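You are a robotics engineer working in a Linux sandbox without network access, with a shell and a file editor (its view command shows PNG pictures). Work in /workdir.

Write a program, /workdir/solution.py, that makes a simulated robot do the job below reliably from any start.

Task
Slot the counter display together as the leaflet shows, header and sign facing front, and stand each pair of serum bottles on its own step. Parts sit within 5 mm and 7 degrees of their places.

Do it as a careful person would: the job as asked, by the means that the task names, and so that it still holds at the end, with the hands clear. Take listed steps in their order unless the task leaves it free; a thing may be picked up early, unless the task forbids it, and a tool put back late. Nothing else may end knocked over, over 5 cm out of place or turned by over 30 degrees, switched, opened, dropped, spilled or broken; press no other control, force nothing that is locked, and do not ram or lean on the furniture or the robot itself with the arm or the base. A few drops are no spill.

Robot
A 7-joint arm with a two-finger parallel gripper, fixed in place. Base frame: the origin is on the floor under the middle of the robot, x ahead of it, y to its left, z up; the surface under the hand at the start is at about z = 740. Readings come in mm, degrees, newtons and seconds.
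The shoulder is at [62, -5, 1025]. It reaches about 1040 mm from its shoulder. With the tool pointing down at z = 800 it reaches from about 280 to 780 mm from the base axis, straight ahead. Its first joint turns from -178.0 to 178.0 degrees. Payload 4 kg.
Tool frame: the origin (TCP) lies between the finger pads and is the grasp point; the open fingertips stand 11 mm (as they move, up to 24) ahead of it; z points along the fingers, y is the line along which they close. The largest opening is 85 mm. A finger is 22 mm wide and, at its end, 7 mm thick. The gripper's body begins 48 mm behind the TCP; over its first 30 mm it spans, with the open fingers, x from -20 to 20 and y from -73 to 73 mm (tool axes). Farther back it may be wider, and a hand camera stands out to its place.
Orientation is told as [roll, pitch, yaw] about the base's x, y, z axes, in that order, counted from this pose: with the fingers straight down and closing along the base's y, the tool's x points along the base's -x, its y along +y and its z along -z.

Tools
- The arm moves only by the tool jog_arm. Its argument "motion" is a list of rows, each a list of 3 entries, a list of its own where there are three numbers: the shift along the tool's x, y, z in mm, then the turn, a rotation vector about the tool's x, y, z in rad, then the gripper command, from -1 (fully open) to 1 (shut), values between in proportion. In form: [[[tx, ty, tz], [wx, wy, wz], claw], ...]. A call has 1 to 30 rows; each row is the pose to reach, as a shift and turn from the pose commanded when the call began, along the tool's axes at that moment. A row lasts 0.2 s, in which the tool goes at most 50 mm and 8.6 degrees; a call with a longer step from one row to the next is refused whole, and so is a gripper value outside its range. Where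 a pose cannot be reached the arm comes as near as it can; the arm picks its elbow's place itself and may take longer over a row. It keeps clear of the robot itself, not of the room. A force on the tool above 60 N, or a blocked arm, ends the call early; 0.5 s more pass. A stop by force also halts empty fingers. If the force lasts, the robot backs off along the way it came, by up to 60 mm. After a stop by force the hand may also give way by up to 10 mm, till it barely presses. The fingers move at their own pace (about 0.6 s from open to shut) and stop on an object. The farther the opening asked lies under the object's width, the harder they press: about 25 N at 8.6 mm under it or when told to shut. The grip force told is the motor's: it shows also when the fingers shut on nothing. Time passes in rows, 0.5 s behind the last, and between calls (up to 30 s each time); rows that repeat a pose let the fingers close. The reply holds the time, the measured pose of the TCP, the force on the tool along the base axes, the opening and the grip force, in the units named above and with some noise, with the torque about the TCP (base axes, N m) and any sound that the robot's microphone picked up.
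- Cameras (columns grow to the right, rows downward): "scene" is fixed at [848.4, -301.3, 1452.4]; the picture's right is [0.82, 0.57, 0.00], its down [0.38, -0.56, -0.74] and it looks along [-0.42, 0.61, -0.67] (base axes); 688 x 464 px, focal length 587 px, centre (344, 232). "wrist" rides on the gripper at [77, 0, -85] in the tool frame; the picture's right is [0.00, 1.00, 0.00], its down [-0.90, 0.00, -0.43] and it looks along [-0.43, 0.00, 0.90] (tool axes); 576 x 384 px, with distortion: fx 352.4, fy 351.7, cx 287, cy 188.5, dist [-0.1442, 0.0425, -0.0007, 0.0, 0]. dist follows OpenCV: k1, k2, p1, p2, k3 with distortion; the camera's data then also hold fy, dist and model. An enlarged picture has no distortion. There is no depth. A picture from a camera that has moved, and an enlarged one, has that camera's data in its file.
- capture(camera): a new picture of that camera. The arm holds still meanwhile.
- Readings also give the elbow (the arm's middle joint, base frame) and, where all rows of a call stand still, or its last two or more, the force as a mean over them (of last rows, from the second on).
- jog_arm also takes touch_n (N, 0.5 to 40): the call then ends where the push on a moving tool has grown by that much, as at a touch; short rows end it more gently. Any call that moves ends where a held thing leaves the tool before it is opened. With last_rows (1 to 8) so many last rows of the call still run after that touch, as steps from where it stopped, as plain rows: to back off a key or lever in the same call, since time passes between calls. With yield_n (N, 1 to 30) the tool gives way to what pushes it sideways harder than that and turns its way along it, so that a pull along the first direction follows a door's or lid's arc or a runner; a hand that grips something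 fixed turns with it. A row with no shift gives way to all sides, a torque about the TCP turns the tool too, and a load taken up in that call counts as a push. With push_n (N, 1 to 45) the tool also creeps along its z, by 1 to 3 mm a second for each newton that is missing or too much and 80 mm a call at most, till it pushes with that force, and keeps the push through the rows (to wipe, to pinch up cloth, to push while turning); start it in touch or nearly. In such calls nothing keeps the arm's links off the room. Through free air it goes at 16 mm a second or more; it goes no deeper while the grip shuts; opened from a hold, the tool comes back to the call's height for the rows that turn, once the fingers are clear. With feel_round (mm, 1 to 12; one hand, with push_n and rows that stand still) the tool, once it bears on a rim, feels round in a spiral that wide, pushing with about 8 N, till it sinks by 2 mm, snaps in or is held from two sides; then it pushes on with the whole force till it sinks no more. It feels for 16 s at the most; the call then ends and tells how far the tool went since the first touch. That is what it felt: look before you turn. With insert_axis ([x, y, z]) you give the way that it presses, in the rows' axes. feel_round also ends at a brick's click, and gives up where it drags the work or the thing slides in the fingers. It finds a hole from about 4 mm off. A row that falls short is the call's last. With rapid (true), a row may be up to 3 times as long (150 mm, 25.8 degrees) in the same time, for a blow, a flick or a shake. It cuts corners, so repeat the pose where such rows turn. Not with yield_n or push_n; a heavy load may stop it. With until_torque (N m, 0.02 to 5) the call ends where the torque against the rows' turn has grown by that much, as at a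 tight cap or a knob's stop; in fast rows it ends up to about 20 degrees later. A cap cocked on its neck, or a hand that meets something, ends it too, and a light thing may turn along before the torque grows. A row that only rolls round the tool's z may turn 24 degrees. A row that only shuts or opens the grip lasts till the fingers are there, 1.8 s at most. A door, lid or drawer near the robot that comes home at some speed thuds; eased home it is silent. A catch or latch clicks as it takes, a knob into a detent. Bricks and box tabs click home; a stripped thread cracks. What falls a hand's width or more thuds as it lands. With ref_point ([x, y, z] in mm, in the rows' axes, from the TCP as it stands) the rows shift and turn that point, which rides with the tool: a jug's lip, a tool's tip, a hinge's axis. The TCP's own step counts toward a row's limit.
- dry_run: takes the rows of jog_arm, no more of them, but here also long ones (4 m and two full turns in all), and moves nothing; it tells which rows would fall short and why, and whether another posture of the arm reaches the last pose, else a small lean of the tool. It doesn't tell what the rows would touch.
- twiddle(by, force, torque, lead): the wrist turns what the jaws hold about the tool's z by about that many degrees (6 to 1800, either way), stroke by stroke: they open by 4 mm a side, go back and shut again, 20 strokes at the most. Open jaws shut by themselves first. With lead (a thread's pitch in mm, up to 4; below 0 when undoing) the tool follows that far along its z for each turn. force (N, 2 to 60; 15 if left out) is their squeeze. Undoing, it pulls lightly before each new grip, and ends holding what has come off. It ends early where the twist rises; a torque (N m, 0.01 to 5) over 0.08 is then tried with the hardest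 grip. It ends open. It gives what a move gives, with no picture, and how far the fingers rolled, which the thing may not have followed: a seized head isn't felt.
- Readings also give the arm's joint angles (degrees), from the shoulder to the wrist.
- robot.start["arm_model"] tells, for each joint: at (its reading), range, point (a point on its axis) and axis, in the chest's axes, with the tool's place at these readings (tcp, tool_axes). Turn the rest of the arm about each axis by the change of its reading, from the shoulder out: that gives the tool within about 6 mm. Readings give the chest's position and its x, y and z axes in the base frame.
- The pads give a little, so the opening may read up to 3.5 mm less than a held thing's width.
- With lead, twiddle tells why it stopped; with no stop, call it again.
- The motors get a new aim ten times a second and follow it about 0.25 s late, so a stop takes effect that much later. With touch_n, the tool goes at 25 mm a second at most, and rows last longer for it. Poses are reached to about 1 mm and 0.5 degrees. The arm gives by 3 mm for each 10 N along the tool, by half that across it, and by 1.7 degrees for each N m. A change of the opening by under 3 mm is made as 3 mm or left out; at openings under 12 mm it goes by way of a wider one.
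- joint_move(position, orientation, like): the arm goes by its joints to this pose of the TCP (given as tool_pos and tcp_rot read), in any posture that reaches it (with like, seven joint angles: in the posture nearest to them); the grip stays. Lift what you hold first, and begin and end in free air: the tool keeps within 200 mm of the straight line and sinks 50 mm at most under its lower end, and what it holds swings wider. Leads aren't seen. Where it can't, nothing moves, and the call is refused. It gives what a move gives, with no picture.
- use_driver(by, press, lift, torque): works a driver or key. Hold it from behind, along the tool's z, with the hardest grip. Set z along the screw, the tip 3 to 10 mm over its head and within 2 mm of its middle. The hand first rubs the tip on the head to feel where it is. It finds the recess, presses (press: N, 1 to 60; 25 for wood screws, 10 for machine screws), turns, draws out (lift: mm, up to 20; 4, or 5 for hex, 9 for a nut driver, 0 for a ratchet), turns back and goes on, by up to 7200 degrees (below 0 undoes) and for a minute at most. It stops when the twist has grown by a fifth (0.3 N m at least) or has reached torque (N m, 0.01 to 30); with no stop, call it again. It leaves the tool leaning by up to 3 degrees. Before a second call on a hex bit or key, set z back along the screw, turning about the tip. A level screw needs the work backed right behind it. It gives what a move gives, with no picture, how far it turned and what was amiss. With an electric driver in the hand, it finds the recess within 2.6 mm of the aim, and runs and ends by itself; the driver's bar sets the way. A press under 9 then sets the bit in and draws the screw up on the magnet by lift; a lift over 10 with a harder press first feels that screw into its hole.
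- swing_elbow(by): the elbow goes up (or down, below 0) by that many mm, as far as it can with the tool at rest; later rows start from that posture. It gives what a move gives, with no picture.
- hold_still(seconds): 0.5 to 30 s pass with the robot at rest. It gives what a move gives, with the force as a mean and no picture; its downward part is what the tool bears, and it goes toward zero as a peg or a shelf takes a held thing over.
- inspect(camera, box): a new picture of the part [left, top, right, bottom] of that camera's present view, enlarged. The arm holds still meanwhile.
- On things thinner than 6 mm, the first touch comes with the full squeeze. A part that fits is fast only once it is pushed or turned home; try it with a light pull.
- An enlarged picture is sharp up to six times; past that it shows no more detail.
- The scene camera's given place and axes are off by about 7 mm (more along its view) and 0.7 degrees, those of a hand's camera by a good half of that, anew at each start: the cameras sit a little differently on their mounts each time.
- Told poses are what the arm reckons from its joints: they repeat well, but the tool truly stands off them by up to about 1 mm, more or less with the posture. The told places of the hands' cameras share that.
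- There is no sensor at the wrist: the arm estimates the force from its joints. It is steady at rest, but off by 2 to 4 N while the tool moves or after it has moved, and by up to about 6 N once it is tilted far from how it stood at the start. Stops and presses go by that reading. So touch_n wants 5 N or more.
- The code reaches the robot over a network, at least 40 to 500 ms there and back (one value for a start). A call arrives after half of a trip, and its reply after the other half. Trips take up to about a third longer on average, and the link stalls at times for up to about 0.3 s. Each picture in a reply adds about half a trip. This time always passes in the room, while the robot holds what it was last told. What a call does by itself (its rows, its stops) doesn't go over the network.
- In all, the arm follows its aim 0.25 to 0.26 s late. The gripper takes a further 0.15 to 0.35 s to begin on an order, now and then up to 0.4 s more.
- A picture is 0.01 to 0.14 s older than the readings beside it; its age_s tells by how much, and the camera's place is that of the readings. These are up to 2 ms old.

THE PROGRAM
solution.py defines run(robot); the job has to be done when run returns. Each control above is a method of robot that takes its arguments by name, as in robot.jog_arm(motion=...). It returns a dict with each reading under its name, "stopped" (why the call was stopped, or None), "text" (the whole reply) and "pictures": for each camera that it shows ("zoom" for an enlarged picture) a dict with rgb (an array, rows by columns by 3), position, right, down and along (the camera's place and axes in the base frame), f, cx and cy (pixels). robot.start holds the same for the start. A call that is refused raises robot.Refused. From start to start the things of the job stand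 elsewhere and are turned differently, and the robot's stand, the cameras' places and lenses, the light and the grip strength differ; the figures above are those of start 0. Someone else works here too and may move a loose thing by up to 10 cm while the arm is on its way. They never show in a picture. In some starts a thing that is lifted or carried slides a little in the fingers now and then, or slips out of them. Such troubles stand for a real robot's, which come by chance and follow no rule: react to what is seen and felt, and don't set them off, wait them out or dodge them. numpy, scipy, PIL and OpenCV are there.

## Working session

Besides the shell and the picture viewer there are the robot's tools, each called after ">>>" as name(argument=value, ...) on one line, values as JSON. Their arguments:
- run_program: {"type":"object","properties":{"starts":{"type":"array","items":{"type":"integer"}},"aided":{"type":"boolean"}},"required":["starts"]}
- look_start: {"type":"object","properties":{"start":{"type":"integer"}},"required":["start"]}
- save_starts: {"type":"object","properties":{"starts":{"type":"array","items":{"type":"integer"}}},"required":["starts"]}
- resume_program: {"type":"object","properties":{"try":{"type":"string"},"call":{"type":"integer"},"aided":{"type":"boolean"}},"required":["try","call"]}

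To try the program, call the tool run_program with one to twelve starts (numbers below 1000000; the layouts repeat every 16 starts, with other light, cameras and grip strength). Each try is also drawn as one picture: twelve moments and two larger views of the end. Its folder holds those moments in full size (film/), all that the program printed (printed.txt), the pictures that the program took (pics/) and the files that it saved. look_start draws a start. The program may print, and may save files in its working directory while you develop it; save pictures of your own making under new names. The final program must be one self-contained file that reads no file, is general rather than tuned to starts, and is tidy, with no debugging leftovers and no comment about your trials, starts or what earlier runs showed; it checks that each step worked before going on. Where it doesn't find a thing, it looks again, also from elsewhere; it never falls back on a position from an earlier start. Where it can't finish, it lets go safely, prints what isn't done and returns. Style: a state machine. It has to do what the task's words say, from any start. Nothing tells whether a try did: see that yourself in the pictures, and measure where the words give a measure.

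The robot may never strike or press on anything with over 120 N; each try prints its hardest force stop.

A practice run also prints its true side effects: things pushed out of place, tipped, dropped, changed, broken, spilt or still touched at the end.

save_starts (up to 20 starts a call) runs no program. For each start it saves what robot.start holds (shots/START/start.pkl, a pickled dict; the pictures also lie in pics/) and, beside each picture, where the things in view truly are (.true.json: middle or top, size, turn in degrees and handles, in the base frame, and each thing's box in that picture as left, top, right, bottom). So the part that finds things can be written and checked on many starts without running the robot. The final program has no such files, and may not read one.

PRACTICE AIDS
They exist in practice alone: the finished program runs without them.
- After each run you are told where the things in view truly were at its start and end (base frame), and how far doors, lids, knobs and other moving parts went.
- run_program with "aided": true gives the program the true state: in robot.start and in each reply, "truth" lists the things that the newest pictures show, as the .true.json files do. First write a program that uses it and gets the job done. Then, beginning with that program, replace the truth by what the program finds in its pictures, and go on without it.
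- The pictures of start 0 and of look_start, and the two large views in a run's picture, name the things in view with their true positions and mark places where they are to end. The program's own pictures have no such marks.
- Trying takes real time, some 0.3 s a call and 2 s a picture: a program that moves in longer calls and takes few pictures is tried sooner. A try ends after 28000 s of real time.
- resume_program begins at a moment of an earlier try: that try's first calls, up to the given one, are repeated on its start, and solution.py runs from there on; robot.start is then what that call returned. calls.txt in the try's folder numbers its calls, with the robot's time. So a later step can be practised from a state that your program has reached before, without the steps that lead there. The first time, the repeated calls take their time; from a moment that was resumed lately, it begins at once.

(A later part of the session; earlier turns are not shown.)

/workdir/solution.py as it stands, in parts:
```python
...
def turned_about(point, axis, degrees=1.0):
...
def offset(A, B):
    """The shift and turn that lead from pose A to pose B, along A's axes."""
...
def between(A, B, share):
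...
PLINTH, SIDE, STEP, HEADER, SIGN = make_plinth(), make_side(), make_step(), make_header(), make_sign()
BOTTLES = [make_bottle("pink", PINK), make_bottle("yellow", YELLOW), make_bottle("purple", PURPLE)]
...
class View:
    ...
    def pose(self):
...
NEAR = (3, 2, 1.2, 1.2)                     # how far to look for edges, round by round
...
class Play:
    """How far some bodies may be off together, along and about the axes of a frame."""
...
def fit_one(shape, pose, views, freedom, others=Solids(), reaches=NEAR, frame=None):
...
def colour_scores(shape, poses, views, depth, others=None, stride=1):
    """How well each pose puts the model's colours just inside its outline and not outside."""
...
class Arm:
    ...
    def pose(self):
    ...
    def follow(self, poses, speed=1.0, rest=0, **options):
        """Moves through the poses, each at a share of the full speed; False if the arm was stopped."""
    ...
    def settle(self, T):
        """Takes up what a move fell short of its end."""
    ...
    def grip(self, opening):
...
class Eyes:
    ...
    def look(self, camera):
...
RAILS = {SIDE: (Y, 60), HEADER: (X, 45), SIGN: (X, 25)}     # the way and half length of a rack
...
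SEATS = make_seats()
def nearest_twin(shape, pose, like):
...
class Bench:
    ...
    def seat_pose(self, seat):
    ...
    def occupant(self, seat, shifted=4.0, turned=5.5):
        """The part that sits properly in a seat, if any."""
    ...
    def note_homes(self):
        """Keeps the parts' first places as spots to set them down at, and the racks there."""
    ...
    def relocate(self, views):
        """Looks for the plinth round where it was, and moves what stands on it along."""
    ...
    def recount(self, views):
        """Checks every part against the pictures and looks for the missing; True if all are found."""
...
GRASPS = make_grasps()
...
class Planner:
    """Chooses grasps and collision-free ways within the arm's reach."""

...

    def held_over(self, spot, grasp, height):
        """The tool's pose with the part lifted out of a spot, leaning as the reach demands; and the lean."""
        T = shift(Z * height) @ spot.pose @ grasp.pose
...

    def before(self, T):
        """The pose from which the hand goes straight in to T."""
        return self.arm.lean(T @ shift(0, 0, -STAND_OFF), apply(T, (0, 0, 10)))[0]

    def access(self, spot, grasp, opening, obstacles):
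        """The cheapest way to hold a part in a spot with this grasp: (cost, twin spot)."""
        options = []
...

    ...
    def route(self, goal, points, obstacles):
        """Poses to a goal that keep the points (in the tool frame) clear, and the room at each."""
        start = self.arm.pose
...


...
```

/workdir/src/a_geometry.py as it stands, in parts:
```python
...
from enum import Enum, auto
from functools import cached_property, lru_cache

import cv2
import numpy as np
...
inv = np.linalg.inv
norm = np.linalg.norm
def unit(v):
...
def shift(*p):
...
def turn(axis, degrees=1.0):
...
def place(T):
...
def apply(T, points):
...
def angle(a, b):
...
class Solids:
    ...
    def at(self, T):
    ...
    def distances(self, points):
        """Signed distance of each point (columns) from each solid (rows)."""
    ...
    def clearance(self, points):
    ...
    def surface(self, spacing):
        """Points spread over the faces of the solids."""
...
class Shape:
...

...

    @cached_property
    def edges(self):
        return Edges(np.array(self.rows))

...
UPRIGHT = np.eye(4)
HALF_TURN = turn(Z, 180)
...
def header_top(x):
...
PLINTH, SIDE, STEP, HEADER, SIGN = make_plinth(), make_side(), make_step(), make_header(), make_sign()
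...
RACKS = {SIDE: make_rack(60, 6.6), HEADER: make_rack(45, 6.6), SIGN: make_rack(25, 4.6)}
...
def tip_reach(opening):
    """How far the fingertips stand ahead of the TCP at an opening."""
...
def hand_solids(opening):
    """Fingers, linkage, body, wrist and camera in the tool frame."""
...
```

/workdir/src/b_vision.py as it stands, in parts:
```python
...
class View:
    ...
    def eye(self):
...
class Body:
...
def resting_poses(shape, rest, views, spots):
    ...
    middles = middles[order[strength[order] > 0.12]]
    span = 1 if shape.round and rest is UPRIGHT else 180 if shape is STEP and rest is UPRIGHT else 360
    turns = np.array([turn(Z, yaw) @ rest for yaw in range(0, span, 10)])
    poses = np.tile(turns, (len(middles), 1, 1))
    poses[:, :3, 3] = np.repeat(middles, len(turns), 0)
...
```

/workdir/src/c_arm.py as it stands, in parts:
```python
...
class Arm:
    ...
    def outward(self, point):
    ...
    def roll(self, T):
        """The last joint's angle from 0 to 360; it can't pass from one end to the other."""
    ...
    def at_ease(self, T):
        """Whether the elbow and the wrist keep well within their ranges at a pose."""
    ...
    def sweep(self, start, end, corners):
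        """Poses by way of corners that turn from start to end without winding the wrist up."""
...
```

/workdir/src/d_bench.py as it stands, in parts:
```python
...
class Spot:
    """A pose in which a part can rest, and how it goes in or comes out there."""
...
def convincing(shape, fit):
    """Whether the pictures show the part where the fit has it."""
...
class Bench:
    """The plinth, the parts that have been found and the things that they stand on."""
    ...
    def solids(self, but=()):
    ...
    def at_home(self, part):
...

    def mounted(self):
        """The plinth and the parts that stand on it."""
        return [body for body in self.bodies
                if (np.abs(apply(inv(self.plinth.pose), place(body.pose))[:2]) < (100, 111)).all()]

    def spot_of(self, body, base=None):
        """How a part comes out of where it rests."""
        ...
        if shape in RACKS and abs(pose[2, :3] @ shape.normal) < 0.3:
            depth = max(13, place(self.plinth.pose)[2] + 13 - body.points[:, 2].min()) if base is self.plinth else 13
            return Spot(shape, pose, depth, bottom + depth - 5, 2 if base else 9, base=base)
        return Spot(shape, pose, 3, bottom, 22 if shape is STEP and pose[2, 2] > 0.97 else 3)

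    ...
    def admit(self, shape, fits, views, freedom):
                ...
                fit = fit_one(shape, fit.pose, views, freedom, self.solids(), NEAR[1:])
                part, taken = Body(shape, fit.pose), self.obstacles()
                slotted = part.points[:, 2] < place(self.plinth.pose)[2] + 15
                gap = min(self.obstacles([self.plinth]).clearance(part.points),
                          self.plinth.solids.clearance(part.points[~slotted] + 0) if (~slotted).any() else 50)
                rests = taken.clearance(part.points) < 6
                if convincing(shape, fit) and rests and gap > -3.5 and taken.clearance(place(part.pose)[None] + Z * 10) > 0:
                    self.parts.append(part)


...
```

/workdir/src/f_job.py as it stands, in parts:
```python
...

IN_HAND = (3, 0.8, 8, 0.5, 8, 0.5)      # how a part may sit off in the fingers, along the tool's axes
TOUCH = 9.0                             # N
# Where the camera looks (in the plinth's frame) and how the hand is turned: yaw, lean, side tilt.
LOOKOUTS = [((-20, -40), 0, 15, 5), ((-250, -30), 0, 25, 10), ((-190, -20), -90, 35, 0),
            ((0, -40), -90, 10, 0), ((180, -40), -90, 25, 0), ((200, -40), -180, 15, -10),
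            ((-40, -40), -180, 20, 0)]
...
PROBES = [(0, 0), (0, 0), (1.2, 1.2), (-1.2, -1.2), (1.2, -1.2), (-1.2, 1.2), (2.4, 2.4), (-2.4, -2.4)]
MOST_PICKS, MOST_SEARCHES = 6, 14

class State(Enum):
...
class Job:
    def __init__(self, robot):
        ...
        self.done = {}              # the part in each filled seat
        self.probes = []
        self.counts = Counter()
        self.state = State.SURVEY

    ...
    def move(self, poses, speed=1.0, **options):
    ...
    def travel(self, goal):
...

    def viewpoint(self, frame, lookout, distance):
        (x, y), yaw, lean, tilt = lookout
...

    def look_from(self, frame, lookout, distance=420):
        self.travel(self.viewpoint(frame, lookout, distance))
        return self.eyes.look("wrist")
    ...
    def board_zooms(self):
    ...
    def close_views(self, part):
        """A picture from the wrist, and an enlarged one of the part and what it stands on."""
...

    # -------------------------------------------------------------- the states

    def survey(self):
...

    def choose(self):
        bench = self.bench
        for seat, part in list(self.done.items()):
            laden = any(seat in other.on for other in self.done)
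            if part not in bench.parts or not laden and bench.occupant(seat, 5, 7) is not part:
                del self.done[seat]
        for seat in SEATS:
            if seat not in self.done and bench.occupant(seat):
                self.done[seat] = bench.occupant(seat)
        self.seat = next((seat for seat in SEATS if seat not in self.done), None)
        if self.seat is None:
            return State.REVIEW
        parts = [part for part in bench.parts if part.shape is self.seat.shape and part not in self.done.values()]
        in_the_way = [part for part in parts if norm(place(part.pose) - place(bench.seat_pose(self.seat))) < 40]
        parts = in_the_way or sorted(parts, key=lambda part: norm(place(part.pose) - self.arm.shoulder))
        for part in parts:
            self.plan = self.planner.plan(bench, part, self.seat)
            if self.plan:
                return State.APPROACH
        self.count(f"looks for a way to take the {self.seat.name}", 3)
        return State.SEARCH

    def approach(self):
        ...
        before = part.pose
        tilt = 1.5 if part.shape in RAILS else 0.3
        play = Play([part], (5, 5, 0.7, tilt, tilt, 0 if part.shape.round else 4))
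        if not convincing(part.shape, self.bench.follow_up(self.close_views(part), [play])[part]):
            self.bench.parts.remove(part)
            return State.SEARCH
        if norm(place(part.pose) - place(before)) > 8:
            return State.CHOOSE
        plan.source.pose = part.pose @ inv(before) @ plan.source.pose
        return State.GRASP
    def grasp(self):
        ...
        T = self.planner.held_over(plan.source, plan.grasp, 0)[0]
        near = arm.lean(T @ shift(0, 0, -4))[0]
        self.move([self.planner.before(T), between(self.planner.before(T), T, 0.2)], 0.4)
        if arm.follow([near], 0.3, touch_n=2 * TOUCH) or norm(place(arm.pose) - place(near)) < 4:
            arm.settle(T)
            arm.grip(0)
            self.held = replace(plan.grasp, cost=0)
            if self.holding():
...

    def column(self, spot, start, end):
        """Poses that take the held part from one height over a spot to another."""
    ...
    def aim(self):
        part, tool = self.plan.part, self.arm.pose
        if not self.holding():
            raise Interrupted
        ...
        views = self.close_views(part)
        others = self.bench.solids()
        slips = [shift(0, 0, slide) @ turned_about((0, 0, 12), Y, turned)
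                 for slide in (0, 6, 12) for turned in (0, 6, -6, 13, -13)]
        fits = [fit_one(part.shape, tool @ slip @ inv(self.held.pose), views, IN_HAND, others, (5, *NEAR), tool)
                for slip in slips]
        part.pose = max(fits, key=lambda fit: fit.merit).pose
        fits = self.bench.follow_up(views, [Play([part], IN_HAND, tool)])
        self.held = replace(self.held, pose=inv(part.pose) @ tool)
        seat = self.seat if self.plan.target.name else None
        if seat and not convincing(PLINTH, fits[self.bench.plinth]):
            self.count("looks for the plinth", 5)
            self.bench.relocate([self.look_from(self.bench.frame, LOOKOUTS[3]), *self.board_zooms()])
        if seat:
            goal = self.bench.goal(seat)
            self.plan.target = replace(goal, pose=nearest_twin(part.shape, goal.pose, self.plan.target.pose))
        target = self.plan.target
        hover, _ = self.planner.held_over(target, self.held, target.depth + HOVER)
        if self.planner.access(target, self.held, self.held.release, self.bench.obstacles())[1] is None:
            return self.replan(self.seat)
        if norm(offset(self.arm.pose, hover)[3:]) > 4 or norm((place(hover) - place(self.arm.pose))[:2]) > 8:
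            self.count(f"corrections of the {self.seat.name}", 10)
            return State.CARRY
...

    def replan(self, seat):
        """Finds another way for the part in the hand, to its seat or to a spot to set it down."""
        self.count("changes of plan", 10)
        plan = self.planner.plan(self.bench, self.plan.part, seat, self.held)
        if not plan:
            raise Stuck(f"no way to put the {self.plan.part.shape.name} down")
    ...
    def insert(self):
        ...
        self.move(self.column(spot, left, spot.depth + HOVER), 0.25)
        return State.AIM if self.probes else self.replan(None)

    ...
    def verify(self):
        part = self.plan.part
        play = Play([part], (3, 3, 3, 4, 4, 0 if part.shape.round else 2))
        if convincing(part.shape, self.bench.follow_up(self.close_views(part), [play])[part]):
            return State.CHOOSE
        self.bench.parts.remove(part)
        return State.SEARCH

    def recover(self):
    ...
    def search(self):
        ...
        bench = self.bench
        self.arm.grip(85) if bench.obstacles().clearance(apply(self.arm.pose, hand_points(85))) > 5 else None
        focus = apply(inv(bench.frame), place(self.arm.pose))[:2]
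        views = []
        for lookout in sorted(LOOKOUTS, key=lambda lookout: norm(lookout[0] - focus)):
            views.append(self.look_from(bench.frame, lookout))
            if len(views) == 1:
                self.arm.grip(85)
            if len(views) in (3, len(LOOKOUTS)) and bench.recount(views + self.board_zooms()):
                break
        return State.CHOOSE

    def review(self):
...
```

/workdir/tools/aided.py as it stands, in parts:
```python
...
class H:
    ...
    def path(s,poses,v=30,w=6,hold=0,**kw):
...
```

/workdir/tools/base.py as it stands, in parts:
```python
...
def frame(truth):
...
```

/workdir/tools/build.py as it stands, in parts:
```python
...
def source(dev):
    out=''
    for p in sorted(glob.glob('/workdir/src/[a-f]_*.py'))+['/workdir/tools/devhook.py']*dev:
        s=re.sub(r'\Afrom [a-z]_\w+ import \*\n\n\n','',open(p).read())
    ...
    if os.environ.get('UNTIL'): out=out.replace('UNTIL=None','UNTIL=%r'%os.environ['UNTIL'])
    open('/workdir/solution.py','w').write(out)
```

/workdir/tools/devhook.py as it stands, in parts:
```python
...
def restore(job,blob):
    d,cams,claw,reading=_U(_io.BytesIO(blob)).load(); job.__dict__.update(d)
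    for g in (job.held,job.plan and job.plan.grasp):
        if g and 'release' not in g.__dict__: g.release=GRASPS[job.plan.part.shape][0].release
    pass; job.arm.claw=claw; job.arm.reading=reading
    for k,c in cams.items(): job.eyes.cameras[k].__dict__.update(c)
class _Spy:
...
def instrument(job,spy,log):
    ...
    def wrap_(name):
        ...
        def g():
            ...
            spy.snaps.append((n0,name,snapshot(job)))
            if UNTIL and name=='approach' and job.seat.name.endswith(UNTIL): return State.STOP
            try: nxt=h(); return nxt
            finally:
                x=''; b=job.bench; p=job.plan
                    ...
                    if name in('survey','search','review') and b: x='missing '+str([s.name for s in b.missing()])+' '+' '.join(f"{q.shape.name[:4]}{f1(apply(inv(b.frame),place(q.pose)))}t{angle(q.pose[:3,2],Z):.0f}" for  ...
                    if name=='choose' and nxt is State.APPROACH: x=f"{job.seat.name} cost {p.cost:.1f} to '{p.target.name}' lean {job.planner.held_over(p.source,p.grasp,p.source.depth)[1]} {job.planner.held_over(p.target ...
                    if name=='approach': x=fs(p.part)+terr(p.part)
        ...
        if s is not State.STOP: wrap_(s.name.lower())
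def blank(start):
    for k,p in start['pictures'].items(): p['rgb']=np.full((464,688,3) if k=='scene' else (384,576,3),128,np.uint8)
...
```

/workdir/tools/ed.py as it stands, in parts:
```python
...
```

```bash
cd /workdir && cat > /tmp/e2.py <<'E'
from ed import sub
sub('d_bench.py','''                part, taken = Body(shape, fit.pose), self.obstacles()
                slotted = part.points[:, 2] < place(self.plinth.pose)[2] + 15
                gap = min(self.obstacles([self.plinth]).clearance(part.points),
                          self.plinth.solids.clearance(part.points[~slotted] + 0) if (~slotted).any() else 50)
                rests = taken.clearance(part.points) < 6
                if convincing(shape, fit) and rests and gap > -3.5 and taken.clearance(place(part.pose)[None] + Z * 10) > 0:
                    self.parts.append(part)
''','''                part = Body(shape, fit.pose)
                if (convincing(shape, fit) and self.obstacles().clearance(part.points) < 6
                        and self.obstacles([self.plinth]).clearance(part.points) > -3.5
                        and self.solids().clearance(part.solids.poses[:, :3, 3]) > 0):
                    self.parts.append(part)
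''',
'''            depth = max(13, place(self.plinth.pose)[2] + 13 - body.points[:, 2].min()) if base is self.plinth else 13
            return Spot(shape, pose, depth, bottom + depth - 5, 2 if base else 9, base=base)
''','''            return Spot(shape, pose, 20 if self.over_plinth(body) else 13, bottom + 8, 2 if base else 9, base=base)
''',
'''    def mounted(self):
        """The plinth and the parts that stand on it."""
        return [body for body in self.bodies
                if (np.abs(apply(inv(self.plinth.pose), place(body.pose))[:2]) < (100, 111)).all()]
''','''    def over_plinth(self, body):
        return (np.abs(apply(inv(self.plinth.pose), place(body.pose))[:2]) < (100, 111)).all()

    def mounted(self):
        """The plinth and the parts that stand on it."""
        return [body for body in self.bodies if self.over_plinth(body)]
''')
sub('a_geometry.py','''    @cached_property
    def edges(self):''','''    def headings(self, rest):
        """The range of yaws over which the part looks different when it rests in this way."""
        return 360 // len(self.twins) if abs(rest[2, 2]) > 0.9 else 360

    @cached_property
    def edges(self):''')
sub('b_vision.py','''    span = 1 if shape.round and rest is UPRIGHT else 180 if shape is STEP and rest is UPRIGHT else 360
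    turns = np.array([turn(Z, yaw) @ rest for yaw in range(0, span, 10)])
''','''    turns = np.array([turn(Z, yaw) @ rest for yaw in range(5, shape.headings(rest), 10)])
''')
E
PYTHONPATH=tools python /tmp/e2.py; cat > src/e_plan.py <<'E'
from d_bench import *


# ------------------------------------------------------------------ grasps and routes

MARGIN = 25.0       # the room that the hand and its load keep on their way
STAND_OFF = 50.0    # how far back the hand stops to look before it grasps
HOVER = 12.0        # how far over its place a part is held for the last look
SKIM = 5.0          # from how high the fingertips feel their way down beside a flat part
STAGING = 2.0       # the cost of setting a part down and taking it anew


@dataclass(eq=False)
class Grasp:
    pose: np.ndarray        # the tool in the part's frame
    width: float            # what it holds
    opening: float          # how wide the fingers come in
    release: float          # how wide they let go
    cost: float
    skims: bool = False     # whether the fingertips have to reach down to what the part lies on


@lru_cache(maxsize=None)
def hand_points(opening):
    return hand_solids(opening).surface(9)


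def pinches(point, closing, way, tilts, openings, cost=0.0, beyond=0.0, skims=False):
    """Grasps whose pads end at or beyond a point, tilted about the line along which they close."""
    attitude = np.eye(4)
    attitude[:3, :3] = np.array([np.cross(closing, way), closing, way]).T
    back = shift(0, 0, beyond - tip_reach(openings[0]))
    return [Grasp(shift(point) @ attitude @ turn(Y, tilt) @ flip @ back, *openings, cost, skims)
            for tilt in tilts for flip in (UPRIGHT, HALF_TURN)]


def edge_pinches(shape, point, closing, openings, cost):
    """Grasps across the edges of a plate, from either face and at any slant."""
    grasps = []
    for way in (shape.normal, -shape.normal):
        for tilt in range(-60, 61, 15):
            corner = 11 * abs(np.sin(np.radians(tilt)))
            for past, skims in ((-1.0, True), (5.0, False)):
                tips = point + way * (shape.thickness / 2 + past - corner)
                grasps += pinches(tips, closing, way, [tilt], openings, cost + skims, skims=skims)
    return grasps


@lru_cache(maxsize=None)
def usual_grasps(shape):
    """Grasps from above for a part that stands upright."""
    tilts = range(-45, 46, 5)
    if shape is SIDE:
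        return pinches((0, 36, 4), X, -Z, range(-20, 21, 4), (6, 30, 17))
    if shape is STEP:
        return [grasp for x in (0, 25, 50) for grasp in
                pinches((x, 0, -6.5), Y, -Z, tilts[1::2], (44, 62, 55), 0.02 * x)]
    if shape is HEADER:
        return [grasp for x in range(-60, 61, 15) for grasp in
                pinches((x, 0, header_top(x) - 50), Y, -Z, tilts, (6, 34, 44), 0.01 * abs(x))]
    if shape is SIGN:
        return [grasp for z in (4, 8, 11) for grasp in
                pinches((0, 0, z), Y, -Z, range(-20, 21, 10), (4, 16, 15), 0.3 * (z - 4))]
    return pinches((0, 0, 3), Y, -Z, (0, 5, 10, 20), (26, 44, 37))


@lru_cache(maxsize=None)
def all_grasps(shape):
    """The usual grasps, and those for a part that has fallen."""
    all_round, grasps = range(0, 360, 15), []
    if shape is SIDE:
        for y, z in ((30, 0), (70, 20), (65, -50), (0, -50), (-65, -50)):
            grasps += pinches((0, y, z), X, -Z, all_round, (6, 24, 17), 1.5, 8)
        grasps += edge_pinches(SIDE, np.array([0, 79.5, 56]), Y, (25, 39, 37), 2)
        grasps += edge_pinches(SIDE, np.array([0, 53, 25]), Y, (78, 85, 85), 3)
        grasps += edge_pinches(SIDE, np.array([0, -62, -48.5]), Z, (55, 69, 67), 3)
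    elif shape is STEP:
        for x in (0, 45, 78):
            grasps += pinches((x, 0, 0), Y, -Z, all_round, (44, 60, 55), 1 + 0.01 * x, 5)
        for x, y in product((0, 45), (-19, 19)):
            grasps += pinches((x, y, 0), Z, -Y, all_round, (30, 46, 42), 2, 14)
    elif shape is HEADER:
        for x, z in product((-75, 0, 75), (-25, 15)):
            grasps += pinches((x, 0, z), Y, -Z, all_round, (6, 24, 20), 1.5, 8)
    elif shape is SIGN:
        for x, z in product((-22, 0, 22), (-7, 7)):
            grasps += pinches((x, 0, z), Y, -Z, all_round, (4, 16, 15), 2, 4)
        for z in (-9, 9):
            grasps += edge_pinches(SIGN, Z * z, X, (80, 85, 85), 3)
        for x in (-22, 22):
            grasps += edge_pinches(SIGN, X * x, Z, (42, 56, 54), 2)
    else:
        for z in (-2, -14):
            grasps += pinches((0, 0, z), Y, -Z, range(30, 136, 10), (26, 42, 37), 1 - z / 14, 4)
    hands = {grasp.opening: hand_solids(grasp.opening) for grasp in grasps}
    return usual_grasps(shape) + [grasp for grasp in grasps
                                  if hands[grasp.opening].at(grasp.pose).clearance(shape.points) > 1.5]


@dataclass
class Plan:
    part: Body
    grasp: Grasp
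    source: Spot        # where the part rests, as the twin pose that the grasp refers to
    target: Spot        # where it is to go, likewise
    cost: float


class Planner:
    """Chooses grasps and collision-free ways within the arm's reach."""

    def __init__(self, arm):
        self.arm = arm

    def held_over(self, spot, grasp, height):
        """The tool's pose with the part lifted out of a spot, leaning as the reach demands; and the lean."""
        T = shift(Z * height) @ spot.pose @ grasp.pose
        across = unit(T[:3, 1] * [1, 1, 0])
        facing = across @ self.arm.outward(place(T))
        pivot = place(spot.pose) + Z * spot.mouth - across * np.sign(facing) * (grasp.width / 2 - 3)
        return self.arm.lean(T, pivot, np.cross(Z, across) if abs(facing) > 0.6 else None)

    def before(self, T):
        """The pose from which the hand goes straight in to T."""
        return self.arm.lean(T @ shift(0, 0, -STAND_OFF), apply(T, (0, 0, 10)))[0]

    def room(self, T, grasp, opening, obstacles):
        """The room round the hand and the wrist at a grasp and on the way to it."""
        points, wrist = hand_points(opening), self.arm.wrist(T)
        room = obstacles.clearance(apply(T, points))
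        if grasp.skims and room > -1:
            room = obstacles.clearance(apply(shift(Z * SKIM) @ T, points))
        if room > 0:
            forearm = wrist - self.arm.forearm(wrist) * np.array([[0], [90], [180]])
            room = min(room, obstacles.clearance(apply(self.before(T), points)),
                       obstacles.distances(forearm).min() - 75)
        return room

    def access(self, spot, grasp, opening, obstacles):
        """The cheapest way to hold a part in a spot with this grasp: (cost, twin spot)."""
        options = []
        for twin in spot.shape.twins:
            T = spot.pose @ twin @ grasp.pose
            if T[2, 2] < 0.1 and (abs(T[2, 1]) < 0.3 or not spot.shape.round):
                way, tilt = replace(spot, pose=spot.pose @ twin), angle(T[:3, 2], -Z)
                top, lean = self.held_over(way, grasp, spot.depth)
                if lean <= spot.lean and self.arm.at_ease(top):
                    options.append((4 * lean / spot.lean + 0.1 * lean + 0.015 * tilt + 0.0005 * tilt ** 2
                                    + abs(self.arm.roll(T) - 180) / 100, way))
        best = np.inf, None
        for cost, way in sorted(options, key=lambda option: option[0]):
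            if cost < best[0]:
                room = self.room(self.held_over(way, grasp, 0)[0], grasp, opening, obstacles)
                cost += 0.1 * max(9 - room, 0) ** 2
                if room > 0.5 and cost < best[0]:
                    best = cost, way
        return best

    def plan(self, bench, part, seat, held=None, direct=True):
        """The next move of a part toward a seat, if need be to a spot where it can be taken anew.

        With direct off, the part is only to be set down. Returns None if there is no way.
        """
        obstacles, goal = bench.obstacles([part]), bench.goal(seat)
        source = None if held else bench.spot_of(part)

        @lru_cache(maxsize=None)
        def access(spot, grasp):
            return self.access(spot, grasp, grasp.release if spot is goal else grasp.opening, obstacles)

        def costs_from(stages, grasps):
            """What it costs to bring the part to the seat from each stage; legs to stages count half."""
            holds = np.array([[access(stage, grasp)[0] + grasp.cost / 2 for grasp in grasps] for stage in stages])
            seating = np.array([access(goal, grasp)[0] + grasp.cost / 2 for grasp in grasps])
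            left = (holds + seating).min(1)
            for _ in range(3):
                onward = (holds / 2 + left[:, None]).min(0) + STAGING
                left = np.minimum(left, (holds / 2 + onward).min(1))
            return left if direct and not held else np.minimum(left, 60)

        best = Plan(part, held, source, goal, np.inf)
        for anyhow, enough in ((None, 9), (False, 14), (True, np.inf)):
            grasps = (all_grasps if anyhow else usual_grasps)(part.shape)
            picks = {held: (0, None)} if held else {grasp: access(source, grasp) for grasp in grasps}
            picks = {grasp: pick for grasp, pick in picks.items() if pick[0] < np.inf}
            stages = [] if anyhow is None or not picks else bench.stages(part, self.arm.shoulder, anyhow)
            targets = [(goal, 1, 0)] * direct
            if stages:
                targets += [(stage, 0.5, left + STAGING) for stage, left in zip(stages, costs_from(stages, grasps))]
            for (target, share, onward), (grasp, (pick, start)) in product(targets, picks.items()):
                if (grasp.cost + pick) * share + onward < best.cost:
                    put, end = access(target, grasp)
                    best = min(best, Plan(part, grasp, start, end, (grasp.cost + pick + put) * share + onward),
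                               key=lambda plan: plan.cost)
            if best.cost < enough:
                return best
        return None

    def route(self, goal, points, obstacles):
        """Poses to a goal that keep the points (in the tool frame) clear, and the room at each."""
        start = self.arm.pose
        ends = [obstacles.clearance(apply(T, points)) for T in (start, goal)]
        extremes = points[::len(points) // 60]
        high = max(place(start)[2], place(goal)[2])
        best = np.inf, None, None
        for rise, inward in product((0, 20, 40, 65, 90, 120, 160, 200, 260), (0, 70, 140)):
            if rise + inward < best[0]:
                corners = [np.r_[place(T)[:2], high + rise] for T in (start, goal)]
                middle = np.mean(corners, 0)
                corners.insert(1, middle - self.arm.outward(middle) * inward)
                poses = self.arm.sweep(start, goal, corners)
                rooms = np.array([obstacles.clearance(apply(T, points)) for T in poses])
                swung = np.array([[norm((apply(T, extremes) - apply(end, extremes))[:, :2], axis=1).min()
                                   for T in poses] for end in (start, goal)])
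                wanted = np.minimum(MARGIN, (np.array(ends)[:, None] - 1 + 0.4 * swung).min(0))
                cost = rise + inward + 25 * max((wanted - rooms).max(), 0)
                cost += 150 * any(not self.arm.at_ease(T) for T in poses[2:])
                if cost < best[0]:
                    best = cost, poses, rooms
        return best[1:]
E
cat > /tmp/e3.py <<'E'
from ed import sub
sub('a_geometry.py','from functools import cached_property, lru_cache\n','from functools import cached_property, lru_cache\nfrom itertools import product\n')
E
PYTHONPATH=tools python /tmp/e3.py
```

```text
(no output)
```

```bash
cd /workdir && grep -h -B8 "verify>" runs/016_*/log.txt | grep -A7 "side cost" | grep -o "misfit([^)]*) [0-9.]*" | tr '\n' ' '; cat > /tmp/e4.py <<'E'
from ed import sub
sub('e_plan.py','HOVER = 12.0 ','HOVER = 22.0 ')
sub('f_job.py',
'''IN_HAND = (3, 0.8, 8, 0.5, 8, 0.5)      # how a part may sit off in the fingers, along the tool's axes
''','''BY_FACES = (3, 0.8, 8, 0.5, 8, 0.5)     # how a part may sit off in the fingers, along the tool's axes
BY_EDGES = (4, 1.2, 4, 3, 8, 3)
''',
'MOST_PICKS, MOST_SEARCHES = 6, 14','MOST_PICKS, MOST_SEARCHES = 10, 16',
'''        self.probes = []
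''','''        self.probes = []
        self.clues = []             # the pictures that showed a part not to be at its place
''',
'''    def choose(self):
        bench = self.bench
        for seat, part in list(self.done.items()):
            laden = any(seat in other.on for other in self.done)
            if part not in bench.parts or not laden and bench.occupant(seat, 5, 7) is not part:
                del self.done[seat]
        for seat in SEATS:
            if seat not in self.done and bench.occupant(seat):
                self.done[seat] = bench.occupant(seat)
        self.seat = next((seat for seat in SEATS if seat not in self.done), None)
        if self.seat is None:
            return State.REVIEW
        parts = [part for part in bench.parts if part.shape is self.seat.shape and part not in self.done.values()]
        in_the_way = [part for part in parts if norm(place(part.pose) - place(bench.seat_pose(self.seat))) < 40]
        parts = in_the_way or sorted(parts, key=lambda part: norm(place(part.pose) - self.arm.shoulder))
        for part in parts:
            self.plan = self.planner.plan(bench, part, self.seat)
            if self.plan:
                return State.APPROACH
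        self.count(f"looks for a way to take the {self.seat.name}", 3)
        return State.SEARCH
''','''    def tick_off(self):
        """Notes which seats are filled. A side has to stand straight before it takes the steps."""
        for seat in reversed(SEATS):
            if any(seat in other.on for other in self.done):
                limits = 12, 12
            elif seat.shape is SIDE:
                limits = 4, 3
            else:
                limits = (5, 7) if seat in self.done else (4, 5.5)
            self.done.pop(seat, None)
            if self.bench.occupant(seat, *limits):
                self.done[seat] = self.bench.occupant(seat, *limits)

    def choose(self):
        bench = self.bench
        self.tick_off()
        empty = [seat for seat in SEATS if seat not in self.done]
        if not empty:
            return State.REVIEW
        loose = [part for part in bench.parts if part not in self.done.values()]
        strays = [part for part in loose if bench.over_plinth(part)]
        strays.sort(key=lambda part: -place(part.pose)[2])
        due = [part for part in loose if part.shape is empty[0].shape and part not in strays]
        due.sort(key=lambda part: (bench.at_home(part), norm(place(part.pose) - self.arm.shoulder)))
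        for part in strays + due:
            self.seat = next(seat for seat in empty if seat.shape is part.shape)
            self.plan = self.planner.plan(bench, part, self.seat, direct=self.seat is empty[0])
            if self.plan:
                return State.APPROACH
        self.count(f"looks for a way to take the {empty[0].name}", 3)
        return State.SEARCH
''',
'''        tilt = 1.5 if part.shape in RAILS else 0.3
        play = Play([part], (5, 5, 0.7, tilt, tilt, 0 if part.shape.round else 4))
        if not convincing(part.shape, self.bench.follow_up(self.close_views(part), [play])[part]):
            self.bench.parts.remove(part)
            return State.SEARCH
        if norm(place(part.pose) - place(before)) > 8:
            return State.CHOOSE
''','''        tilt = 1.5 if part.shape in RACKS else 0.3
        if not self.confirm(part, (5, 5, 0.7, tilt, tilt, 4) if self.bench.at_home(part) else (5, 5, 2, 2, 2, 4)):
            return State.SEARCH
        if norm(place(part.pose) - place(before)) > 8 or norm(offset(before, part.pose)[3:]) > 8:
            return State.CHOOSE
''',
'''    # -------------------------------------------------------------- the states
''','''    def confirm(self, part, freedom):
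        """Measures a resting part from close by; forgets its place if it isn't there."""
        views = self.close_views(part)
        if convincing(part.shape, self.bench.follow_up(views, [Play([part], freedom)])[part]):
            return True
        self.bench.parts.remove(part)
        self.clues = views
        return False

    def find_in_hand(self, part, views, freedom):
        """The pose of the held part, which may have slid or swung between the fingers."""
        tool, others = self.arm.pose, self.bench.solids()
        pads = Z * (tip_reach(self.held.width) - 12)

        def slipped(across, slides, swings):
            return np.array([tool @ shift(x, 0, z) @ turned_about(pads, Y, swing) @ inv(self.held.pose)
                             for x, z, swing in product(across, slides, swings)])

        def fitted(poses):
            return [fit_one(part.shape, pose, views, freedom, others, (5, *NEAR), tool) for pose in poses]

        fits = fitted(slipped([0], (0, 6, 12), (0, 6, -6, 13, -13)))
        if max(fits, key=lambda fit: fit.merit).support < part.shape.proof + 0.1:
            poses = slipped(range(-15, 16, 5), range(-5, 26, 5), range(-90, 91, 3))
            fits += fitted(poses[np.argsort(-colour_scores(part.shape, poses, views, 3))[:60:4]])
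        return max(fits, key=lambda fit: fit.merit).pose

    # -------------------------------------------------------------- the states
''',
'''        near = arm.lean(T @ shift(0, 0, -4))[0]
        self.move([self.planner.before(T), between(self.planner.before(T), T, 0.2)], 0.4)
        if arm.follow([near], 0.3, touch_n=2 * TOUCH) or norm(place(arm.pose) - place(near)) < 4:
            arm.settle(T)
            arm.grip(0)
''','''        near = arm.lean(shift(Z * SKIM) @ T if plan.grasp.skims else T @ shift(0, 0, -4))[0]
        self.move([self.planner.before(T), between(self.planner.before(T), near, 0.2)], 0.4)
        if arm.follow([near], 0.3, touch_n=2 * TOUCH) or norm(place(arm.pose) - place(near)) < 4:
            arm.settle(near)
            if plan.grasp.skims:
                self.skim(T)
            else:
                arm.follow([T], 0.3)
            arm.grip(0)
''',
'''    def column(self, spot, start, end):''','''    def skim(self, T):
        """Feels for the top beside a flat part and sets the fingertips so that they close just over it."""
        arm, grasp = self.arm, self.plan.grasp
        advance = (tip_reach(grasp.width) - tip_reach(grasp.opening)) * -T[2, 2]
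        arm.follow([shift(0, 0, -advance - 7) @ T], 0.05, touch_n=TOUCH)
        height = place(arm.pose)[2] + advance + 0.6 - place(T)[2]
        arm.follow([shift(0, 0, height + 3) @ T], 0.2)
        arm.settle(shift(0, 0, height) @ T)

    def column(self, spot, start, end):''',
'''        others = self.bench.solids()
        slips = [shift(0, 0, slide) @ turned_about((0, 0, 12), Y, turned)
                 for slide in (0, 6, 12) for turned in (0, 6, -6, 13, -13)]
        fits = [fit_one(part.shape, tool @ slip @ inv(self.held.pose), views, IN_HAND, others, (5, *NEAR), tool)
                for slip in slips]
        part.pose = max(fits, key=lambda fit: fit.merit).pose
        fits = self.bench.follow_up(views, [Play([part], IN_HAND, tool)])
        self.held = replace(self.held, pose=inv(part.pose) @ tool)
        seat = self.seat if self.plan.target.name else None
        if seat and not convincing(PLINTH, fits[self.bench.plinth]):
            self.count("looks for the plinth", 5)
            self.bench.relocate([self.look_from(self.bench.frame, LOOKOUTS[3]), *self.board_zooms()])
        if seat:
            goal = self.bench.goal(seat)
            self.plan.target = replace(goal, pose=nearest_twin(part.shape, goal.pose, self.plan.target.pose))
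        target = self.plan.target
        hover, _ = self.planner.held_over(target, self.held, target.depth + HOVER)
        if self.planner.access(target, self.held, self.held.release, self.bench.obstacles())[1] is None:
            return self.replan(self.seat)
''','''        freedom = BY_EDGES if part.shape in RACKS and self.held.width > part.shape.thickness else BY_FACES
        part.pose = self.find_in_hand(part, views, freedom)
        base = target.base or bench.plinth
        on_base = inv(base.pose) @ target.pose
        plays = [Play([part], freedom, tool)] + [Play([base], (4, 4, 1, 0.05, 0.05, 1))] * (base in bench.racks)
        display = bench.follow_up(views, plays)[bench.plinth]
        self.held = replace(self.held, pose=inv(part.pose) @ tool)
        if target.base is bench.plinth and display.seen > 300 and not convincing(PLINTH, display):
            self.count("looks for the plinth", 5)
            bench.relocate([self.look_from(bench.frame, LOOKOUTS[3]), *self.board_zooms()])
        if target.name:
            target.pose = nearest_twin(part.shape, bench.goal(self.seat).pose, target.pose)
        elif target.base:
            target.pose = base.pose @ on_base
        hover, _ = self.planner.held_over(target, self.held, target.depth + HOVER)
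        if self.planner.access(target, self.held, self.held.release, bench.obstacles())[1] is None:
            return self.replan(direct=False)
''',
'''        part, tool = self.plan.part, self.arm.pose
''','''        bench, part, target, tool = self.bench, self.plan.part, self.plan.target, self.arm.pose
''',
'''self.count(f"corrections of the {self.seat.name}", 10)''','''self.count(f"corrections of the {self.seat.name}", 2 * MOST_PICKS)''',
'''    def replan(self, seat):
        """Finds another way for the part in the hand, to its seat or to a spot to set it down."""
        self.count("changes of plan", 10)
        plan = self.planner.plan(self.bench, self.plan.part, seat, self.held)
''','''    def replan(self, direct):
        """Finds a spot to set the held part down at, so that it can be taken anew."""
        self.count("changes of plan", 10)
        plan = self.planner.plan(self.bench, self.plan.part, self.seat, self.held, direct)
''',
'''self.replan(None)''','''self.replan(direct=False)''',
'''        part = self.plan.part
        play = Play([part], (3, 3, 3, 4, 4, 0 if part.shape.round else 2))
        if convincing(part.shape, self.bench.follow_up(self.close_views(part), [play])[part]):
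            return State.CHOOSE
        self.bench.parts.remove(part)
        return State.SEARCH
''','''        return State.CHOOSE if self.confirm(self.plan.part, (3, 3, 3, 4, 4, 2)) else State.SEARCH
''',
'''        self.arm.grip(85) if bench.obstacles().clearance(apply(self.arm.pose, hand_points(85))) > 5 else None
        focus = apply(inv(bench.frame), place(self.arm.pose))[:2]
        views = []
        for lookout in sorted(LOOKOUTS, key=lambda lookout: norm(lookout[0] - focus)):
            views.append(self.look_from(bench.frame, lookout))
            if len(views) == 1:
                self.arm.grip(85)
            if len(views) in (3, len(LOOKOUTS)) and bench.recount(views + self.board_zooms()):
                break
''','''        focus = apply(inv(bench.frame), place(self.arm.pose))[:2]
        views, self.clues = self.clues, []
        for count, lookout in enumerate(sorted(LOOKOUTS, key=lambda lookout: norm(lookout[0] - focus)), 1):
            self.travel(self.viewpoint(bench.frame, lookout))
            if count == 1:
                self.arm.grip(85)
            views.append(self.eyes.look("wrist"))
            if count in (3, len(LOOKOUTS)) and bench.recount(views + self.board_zooms()):
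                break
''',
'def viewpoint(self, frame, lookout, distance):','def viewpoint(self, frame, lookout, distance=420):',
'''    def look_from(self, frame, lookout, distance=420):
        self.travel(self.viewpoint(frame, lookout, distance))''','''    def look_from(self, frame, lookout):
        self.travel(self.viewpoint(frame, lookout))''')
sub('f_job.py','return self.replan(direct=False)\n        if norm','return self.replan()\n        if norm','else self.replan(direct=False)','else self.replan()','def replan(self, direct):','def replan(self):','self.seat, self.held, direct)','self.seat, self.held, direct=False)')
sub('tools/devhook.py','''    for g in (job.held,job.plan and job.plan.grasp):
        if g and 'release' not in g.__dict__: g.release=GRASPS[job.plan.part.shape][0].release
    pass; job''','''    if job.bench and isinstance(job.bench.racks,Solids):
        b=job.bench; parts=b.parts; b.racks=[]; b.parts=[h for k,h in enumerate(b.homes) if h.shape is not HEADER or abs(h.pose[:3,0]@b.frame[:3,0])>.9]; b.note_homes(); b.parts=parts
    job''',
'''            try: nxt=h(); return nxt
''','''            try:
                if name=='carry': forced_drop(job,log)
                nxt=h(); return nxt
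''',
'''def blank(start):''','''DROP=None
def forced_drop(job,log):
    """DROP = (salt, {word: chance}): lets go part way along the route, once a seat."""
    if not DROP or job.counts['forced '+job.seat.name]: return
    job.counts['forced '+job.seat.name]+=1
    rng=np.random.default_rng([DROP[0],SEATS.index(job.seat),int(abs(job.robot.start['tool_pos'][0])*10)])
    if rng.random()>max([p for w,p in DROP[1].items() if w in job.seat.name],default=0): return
    t=job.plan.target; pts=np.r_[hand_points(round(job.arm.width)),apply(inv(job.held.pose),job.plan.part.shape.points)]
    poses,rooms=job.planner.route(job.planner.held_over(t,job.held,t.depth+HOVER)[0],pts,job.bench.obstacles())
    share=rng.random()**1.3; n=max(1,int(share*len(poses))); job.move(poses[:n],np.clip(rooms[:n]/35,.3,.8))
    log(f'   DROP {job.seat.name} share {share:.2f} at',np.round(apply(inv(job.bench.frame),place(job.arm.pose@inv(job.held.pose)))))
    job.arm.grip(job.held.width+6); job.held=None; raise Interrupted
def blank(start):''',
'''            if UNTIL and name=='approach' and job.seat.name.endswith(UNTIL): return State.STOP''','''            if UNTIL and name=='approach' and job.seat.name.endswith(UNTIL) and job.bench.at_home(job.plan.part): return State.STOP''',
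'''tilt {angle((p.source.pose@p.grasp.pose)[:3,2],-Z):.0f}"''','''tilt {angle((p.source.pose@p.grasp.pose)[:3,2],-Z):.0f} {angle((p.target.pose@p.grasp.pose)[:3,2],-Z):.0f} w{p.grasp.width}{'s'*p.grasp.skims}"+('' if p.target.name else f" at{f1(apply(inv(b.frame),place(p.target.pose)))}t{angle(p.target.pose[:3,2],Z):.0f}")''')
sub('tools/build.py','''    open('/workdir/solution.py','w')''','''    if os.environ.get('DROP'): out=out.replace('DROP=None','DROP=%s'%os.environ['DROP'])
    open('/workdir/solution.py','w')''')
E
PYTHONPATH=tools python /tmp/e4.py; cat > /tmp/t1.py <<'E'
import sys; sys.path.insert(0,'tools')
from rp import *
for s in (SIDE,STEP,HEADER,SIGN,BOTTLES[0]):
    t=time.time(); print(s.name,len(usual_grasps(s)),len(all_grasps(s)),round(time.time()-t,1))
for name,call in (('016_start115',368),('016_start121',176),('016_start122',58)):
    r=Run(name); job=r.job(call,'search'); b=job.bench
    end=[q[0] for q in r.snaps if q[0]>call][0]
    views=[r.view(job,n) for n in range(call+1,end+1) if r.rec[n][0] in('capture','inspect')]
    t=time.time(); ok=b.recount(views); print(name,len(views),ok,round(time.time()-t,1))
    for p in b.parts:
        if not b.at_home(p) and not any(b.occupant(s) is p for s in SEATS):
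            tr=min([x for x in r.truth(end) if p.shape.name.split()[-1] in x['name']],key=lambda x:norm(x['centre']-place(p.pose)))
            print('  ',p.shape.name,apply(inv(b.frame),place(p.pose)),round(angle(p.pose[:3,2],Z)),'err',place(p.pose)-tr['centre'],tr['tilt'])
    t=time.time(); st=job.choose(); p=job.plan; print('  ',st,round(time.time()-t,1))
    if p: print('  ',p.cost,p.target.name,p.grasp.width,p.grasp.skims,[round(angle((q.pose@p.grasp.pose)[:3,2],-Z)) for q in(p.source,p.target)],apply(inv(b.frame),place(p.target.pose)))
E
python /tmp/t1.py
```

```text
misfit(1.2 -0.1 0.7) 0.5 misfit(0.7 -0.6 0.8) 0.3 misfit(0.3 -0.2 1.0) 0.2 misfit(0.6 -0.4 0.8) 0.1 misfit(-0.4 0.7 0.5) 0.1 misfit(-0.5 0.2 0.7) 0.2 misfit(0.6 -0.0 0.7) 0.2 misfit(0.6 -0.5 0.9) 0.2 misfit(-0.9 -0.1 0.6) 0.2 misfit(-0.2 -0.2 1.3) 0.2 misfit(0.7 0.4 0.8) 0.2 misfit(0.8 0.6 0.6) 0.1 misfit(-0.2 -0.4 1.0) 0.4 misfit(-0.6 -0.2 1.0) 0.2 misfit(-0.2 -0.6 1.0) 0.2 misfit(0.0 -0.0 1.1) 0.3 misfit(0.3 0.0 0.8) 0.0 misfit(0.2 -0.6 0.8) 0.3 misfit(-0.5 0.6 0.6) 0.3 side 22 297 0.5
step 54 264 0.4
header 342 474 0.4
sign 30 598 0.3
pink bottle 8 52 0.0
016_start115 5 True 10.0
   sign [-117.76 -216.9    10.68] 44 err [-141.57  -34.6   -37.19] 0
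   State.APPROACH 4.8
   8.384187409794322  4 False [47, 20] [-160.37  -85.69   20.94]
016_start121 5 True 8.1
   header [-252.29   53.65   12.44] 101 err [ 0.84  0.25 -0.98] 101
   State.SEARCH 0.1
016_start122 5 True 9.4
   side [-20.18 -11.1   28.82] 90 err [-0.75 -0.18 -3.02] 90
   State.SEARCH 3.1
```

```bash
cd /workdir && cat > /tmp/t2.py <<'E'
import sys; sys.path.insert(0,'tools')
from rp import *
name,call='016_start115',368
r=Run(name); job=r.job(call,'search'); b=job.bench
end=[q[0] for q in r.snaps if q[0]>call][0]
views=[r.view(job,n) for n in range(call+1,end+1) if r.rec[n][0] in('capture','inspect')]
ad=Bench.admit
def admit(self,shape,fits,views,fr):
    for f in sorted(fits,key=lambda f:-f.merit)[:8]: print(apply(inv(b.frame),place(f.pose)),round(angle(f.pose[:3,2],Z)),round(f.seen),round(f.support,2))
    ad(self,shape,fits,views,fr)
Bench.admit=admit
b.recount(views)
sheet([overlay(v,[p for p in b.parts if p.shape is SIGN],b.solids([p for p in b.parts if p.shape is SIGN]),hand=False) for v in views[:3]]+[overlay(views[3],[],hand=False)],2)
name,call='016_start122',58
r=Run(name); job=r.job(call,'search'); b=job.bench
end=[q[0] for q in r.snaps if q[0]>call][0]
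Bench.admit=ad
b.recount([r.view(job,n) for n in range(call+1,end+1) if r.rec[n][0] in('capture','inspect')])
p=b.parts[-1]; src=b.spot_of(p); ob=b.obstacles([p]); P=job.planner
print(np.round((inv(b.frame)@p.pose)[:3],2), apply(inv(b.frame),job.arm.shoulder))
for g in all_grasps(SIDE):
    T=src.pose@g.pose
    if g.width>6 and T[2,2]<-.4 and g.skims:
        print(g.width,np.round(g.pose[:3,2],2),'lean',P.held_over(src,g,3)[1],'ease',job.arm.at_ease(T),'room',round(P.room(T,g,g.opening,ob),1),'|',[round(P.access(s,g,g.opening,ob)[0],1) for s in b.stages(p,job.arm.shoulder,True)]) if job.arm.at_ease(T) else 0
E
python /tmp/t2.py
```

```text
[-122.4  -220.94   -8.16] 68 1084 0.6
[ -89.32 -221.09   -9.1 ] 69 1113 0.56
[  64.59 -221.     -7.99] 69 782 0.66
[-117.62 -216.91   10.71] 44 1020 0.52
[-306.61 -221.92    0.1 ] 78 723 0.55
[-306.61 -221.92    0.1 ] 102 723 0.55
[-142.84 -221.67    0.15] 102 985 0.47
[-142.9  -221.67    0.15] 78 984 0.47
[[ -0.     0.02   1.   -20.18]
 [ -0.     1.    -0.02 -11.1 ]
 [ -1.    -0.    -0.    28.82]] [-105.79 -694.43  281.25]
55 [ 0.97 -0.26  0.  ] lean 0.0 ease True room 9.5 | [inf, inf, inf, inf]
55 [1. 0. 0.] lean 0.0 ease True room 9.6 | [inf, inf, inf, np.float64(6.1)]
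55 [0.97 0.26 0.  ] lean 0.0 ease True room 9.5 | [inf, inf, inf, np.float64(4.6)]
55 [0.5  0.87 0.  ] lean 0.0 ease True room -9.9 | [inf, inf, inf, np.float64(2.0)]
```

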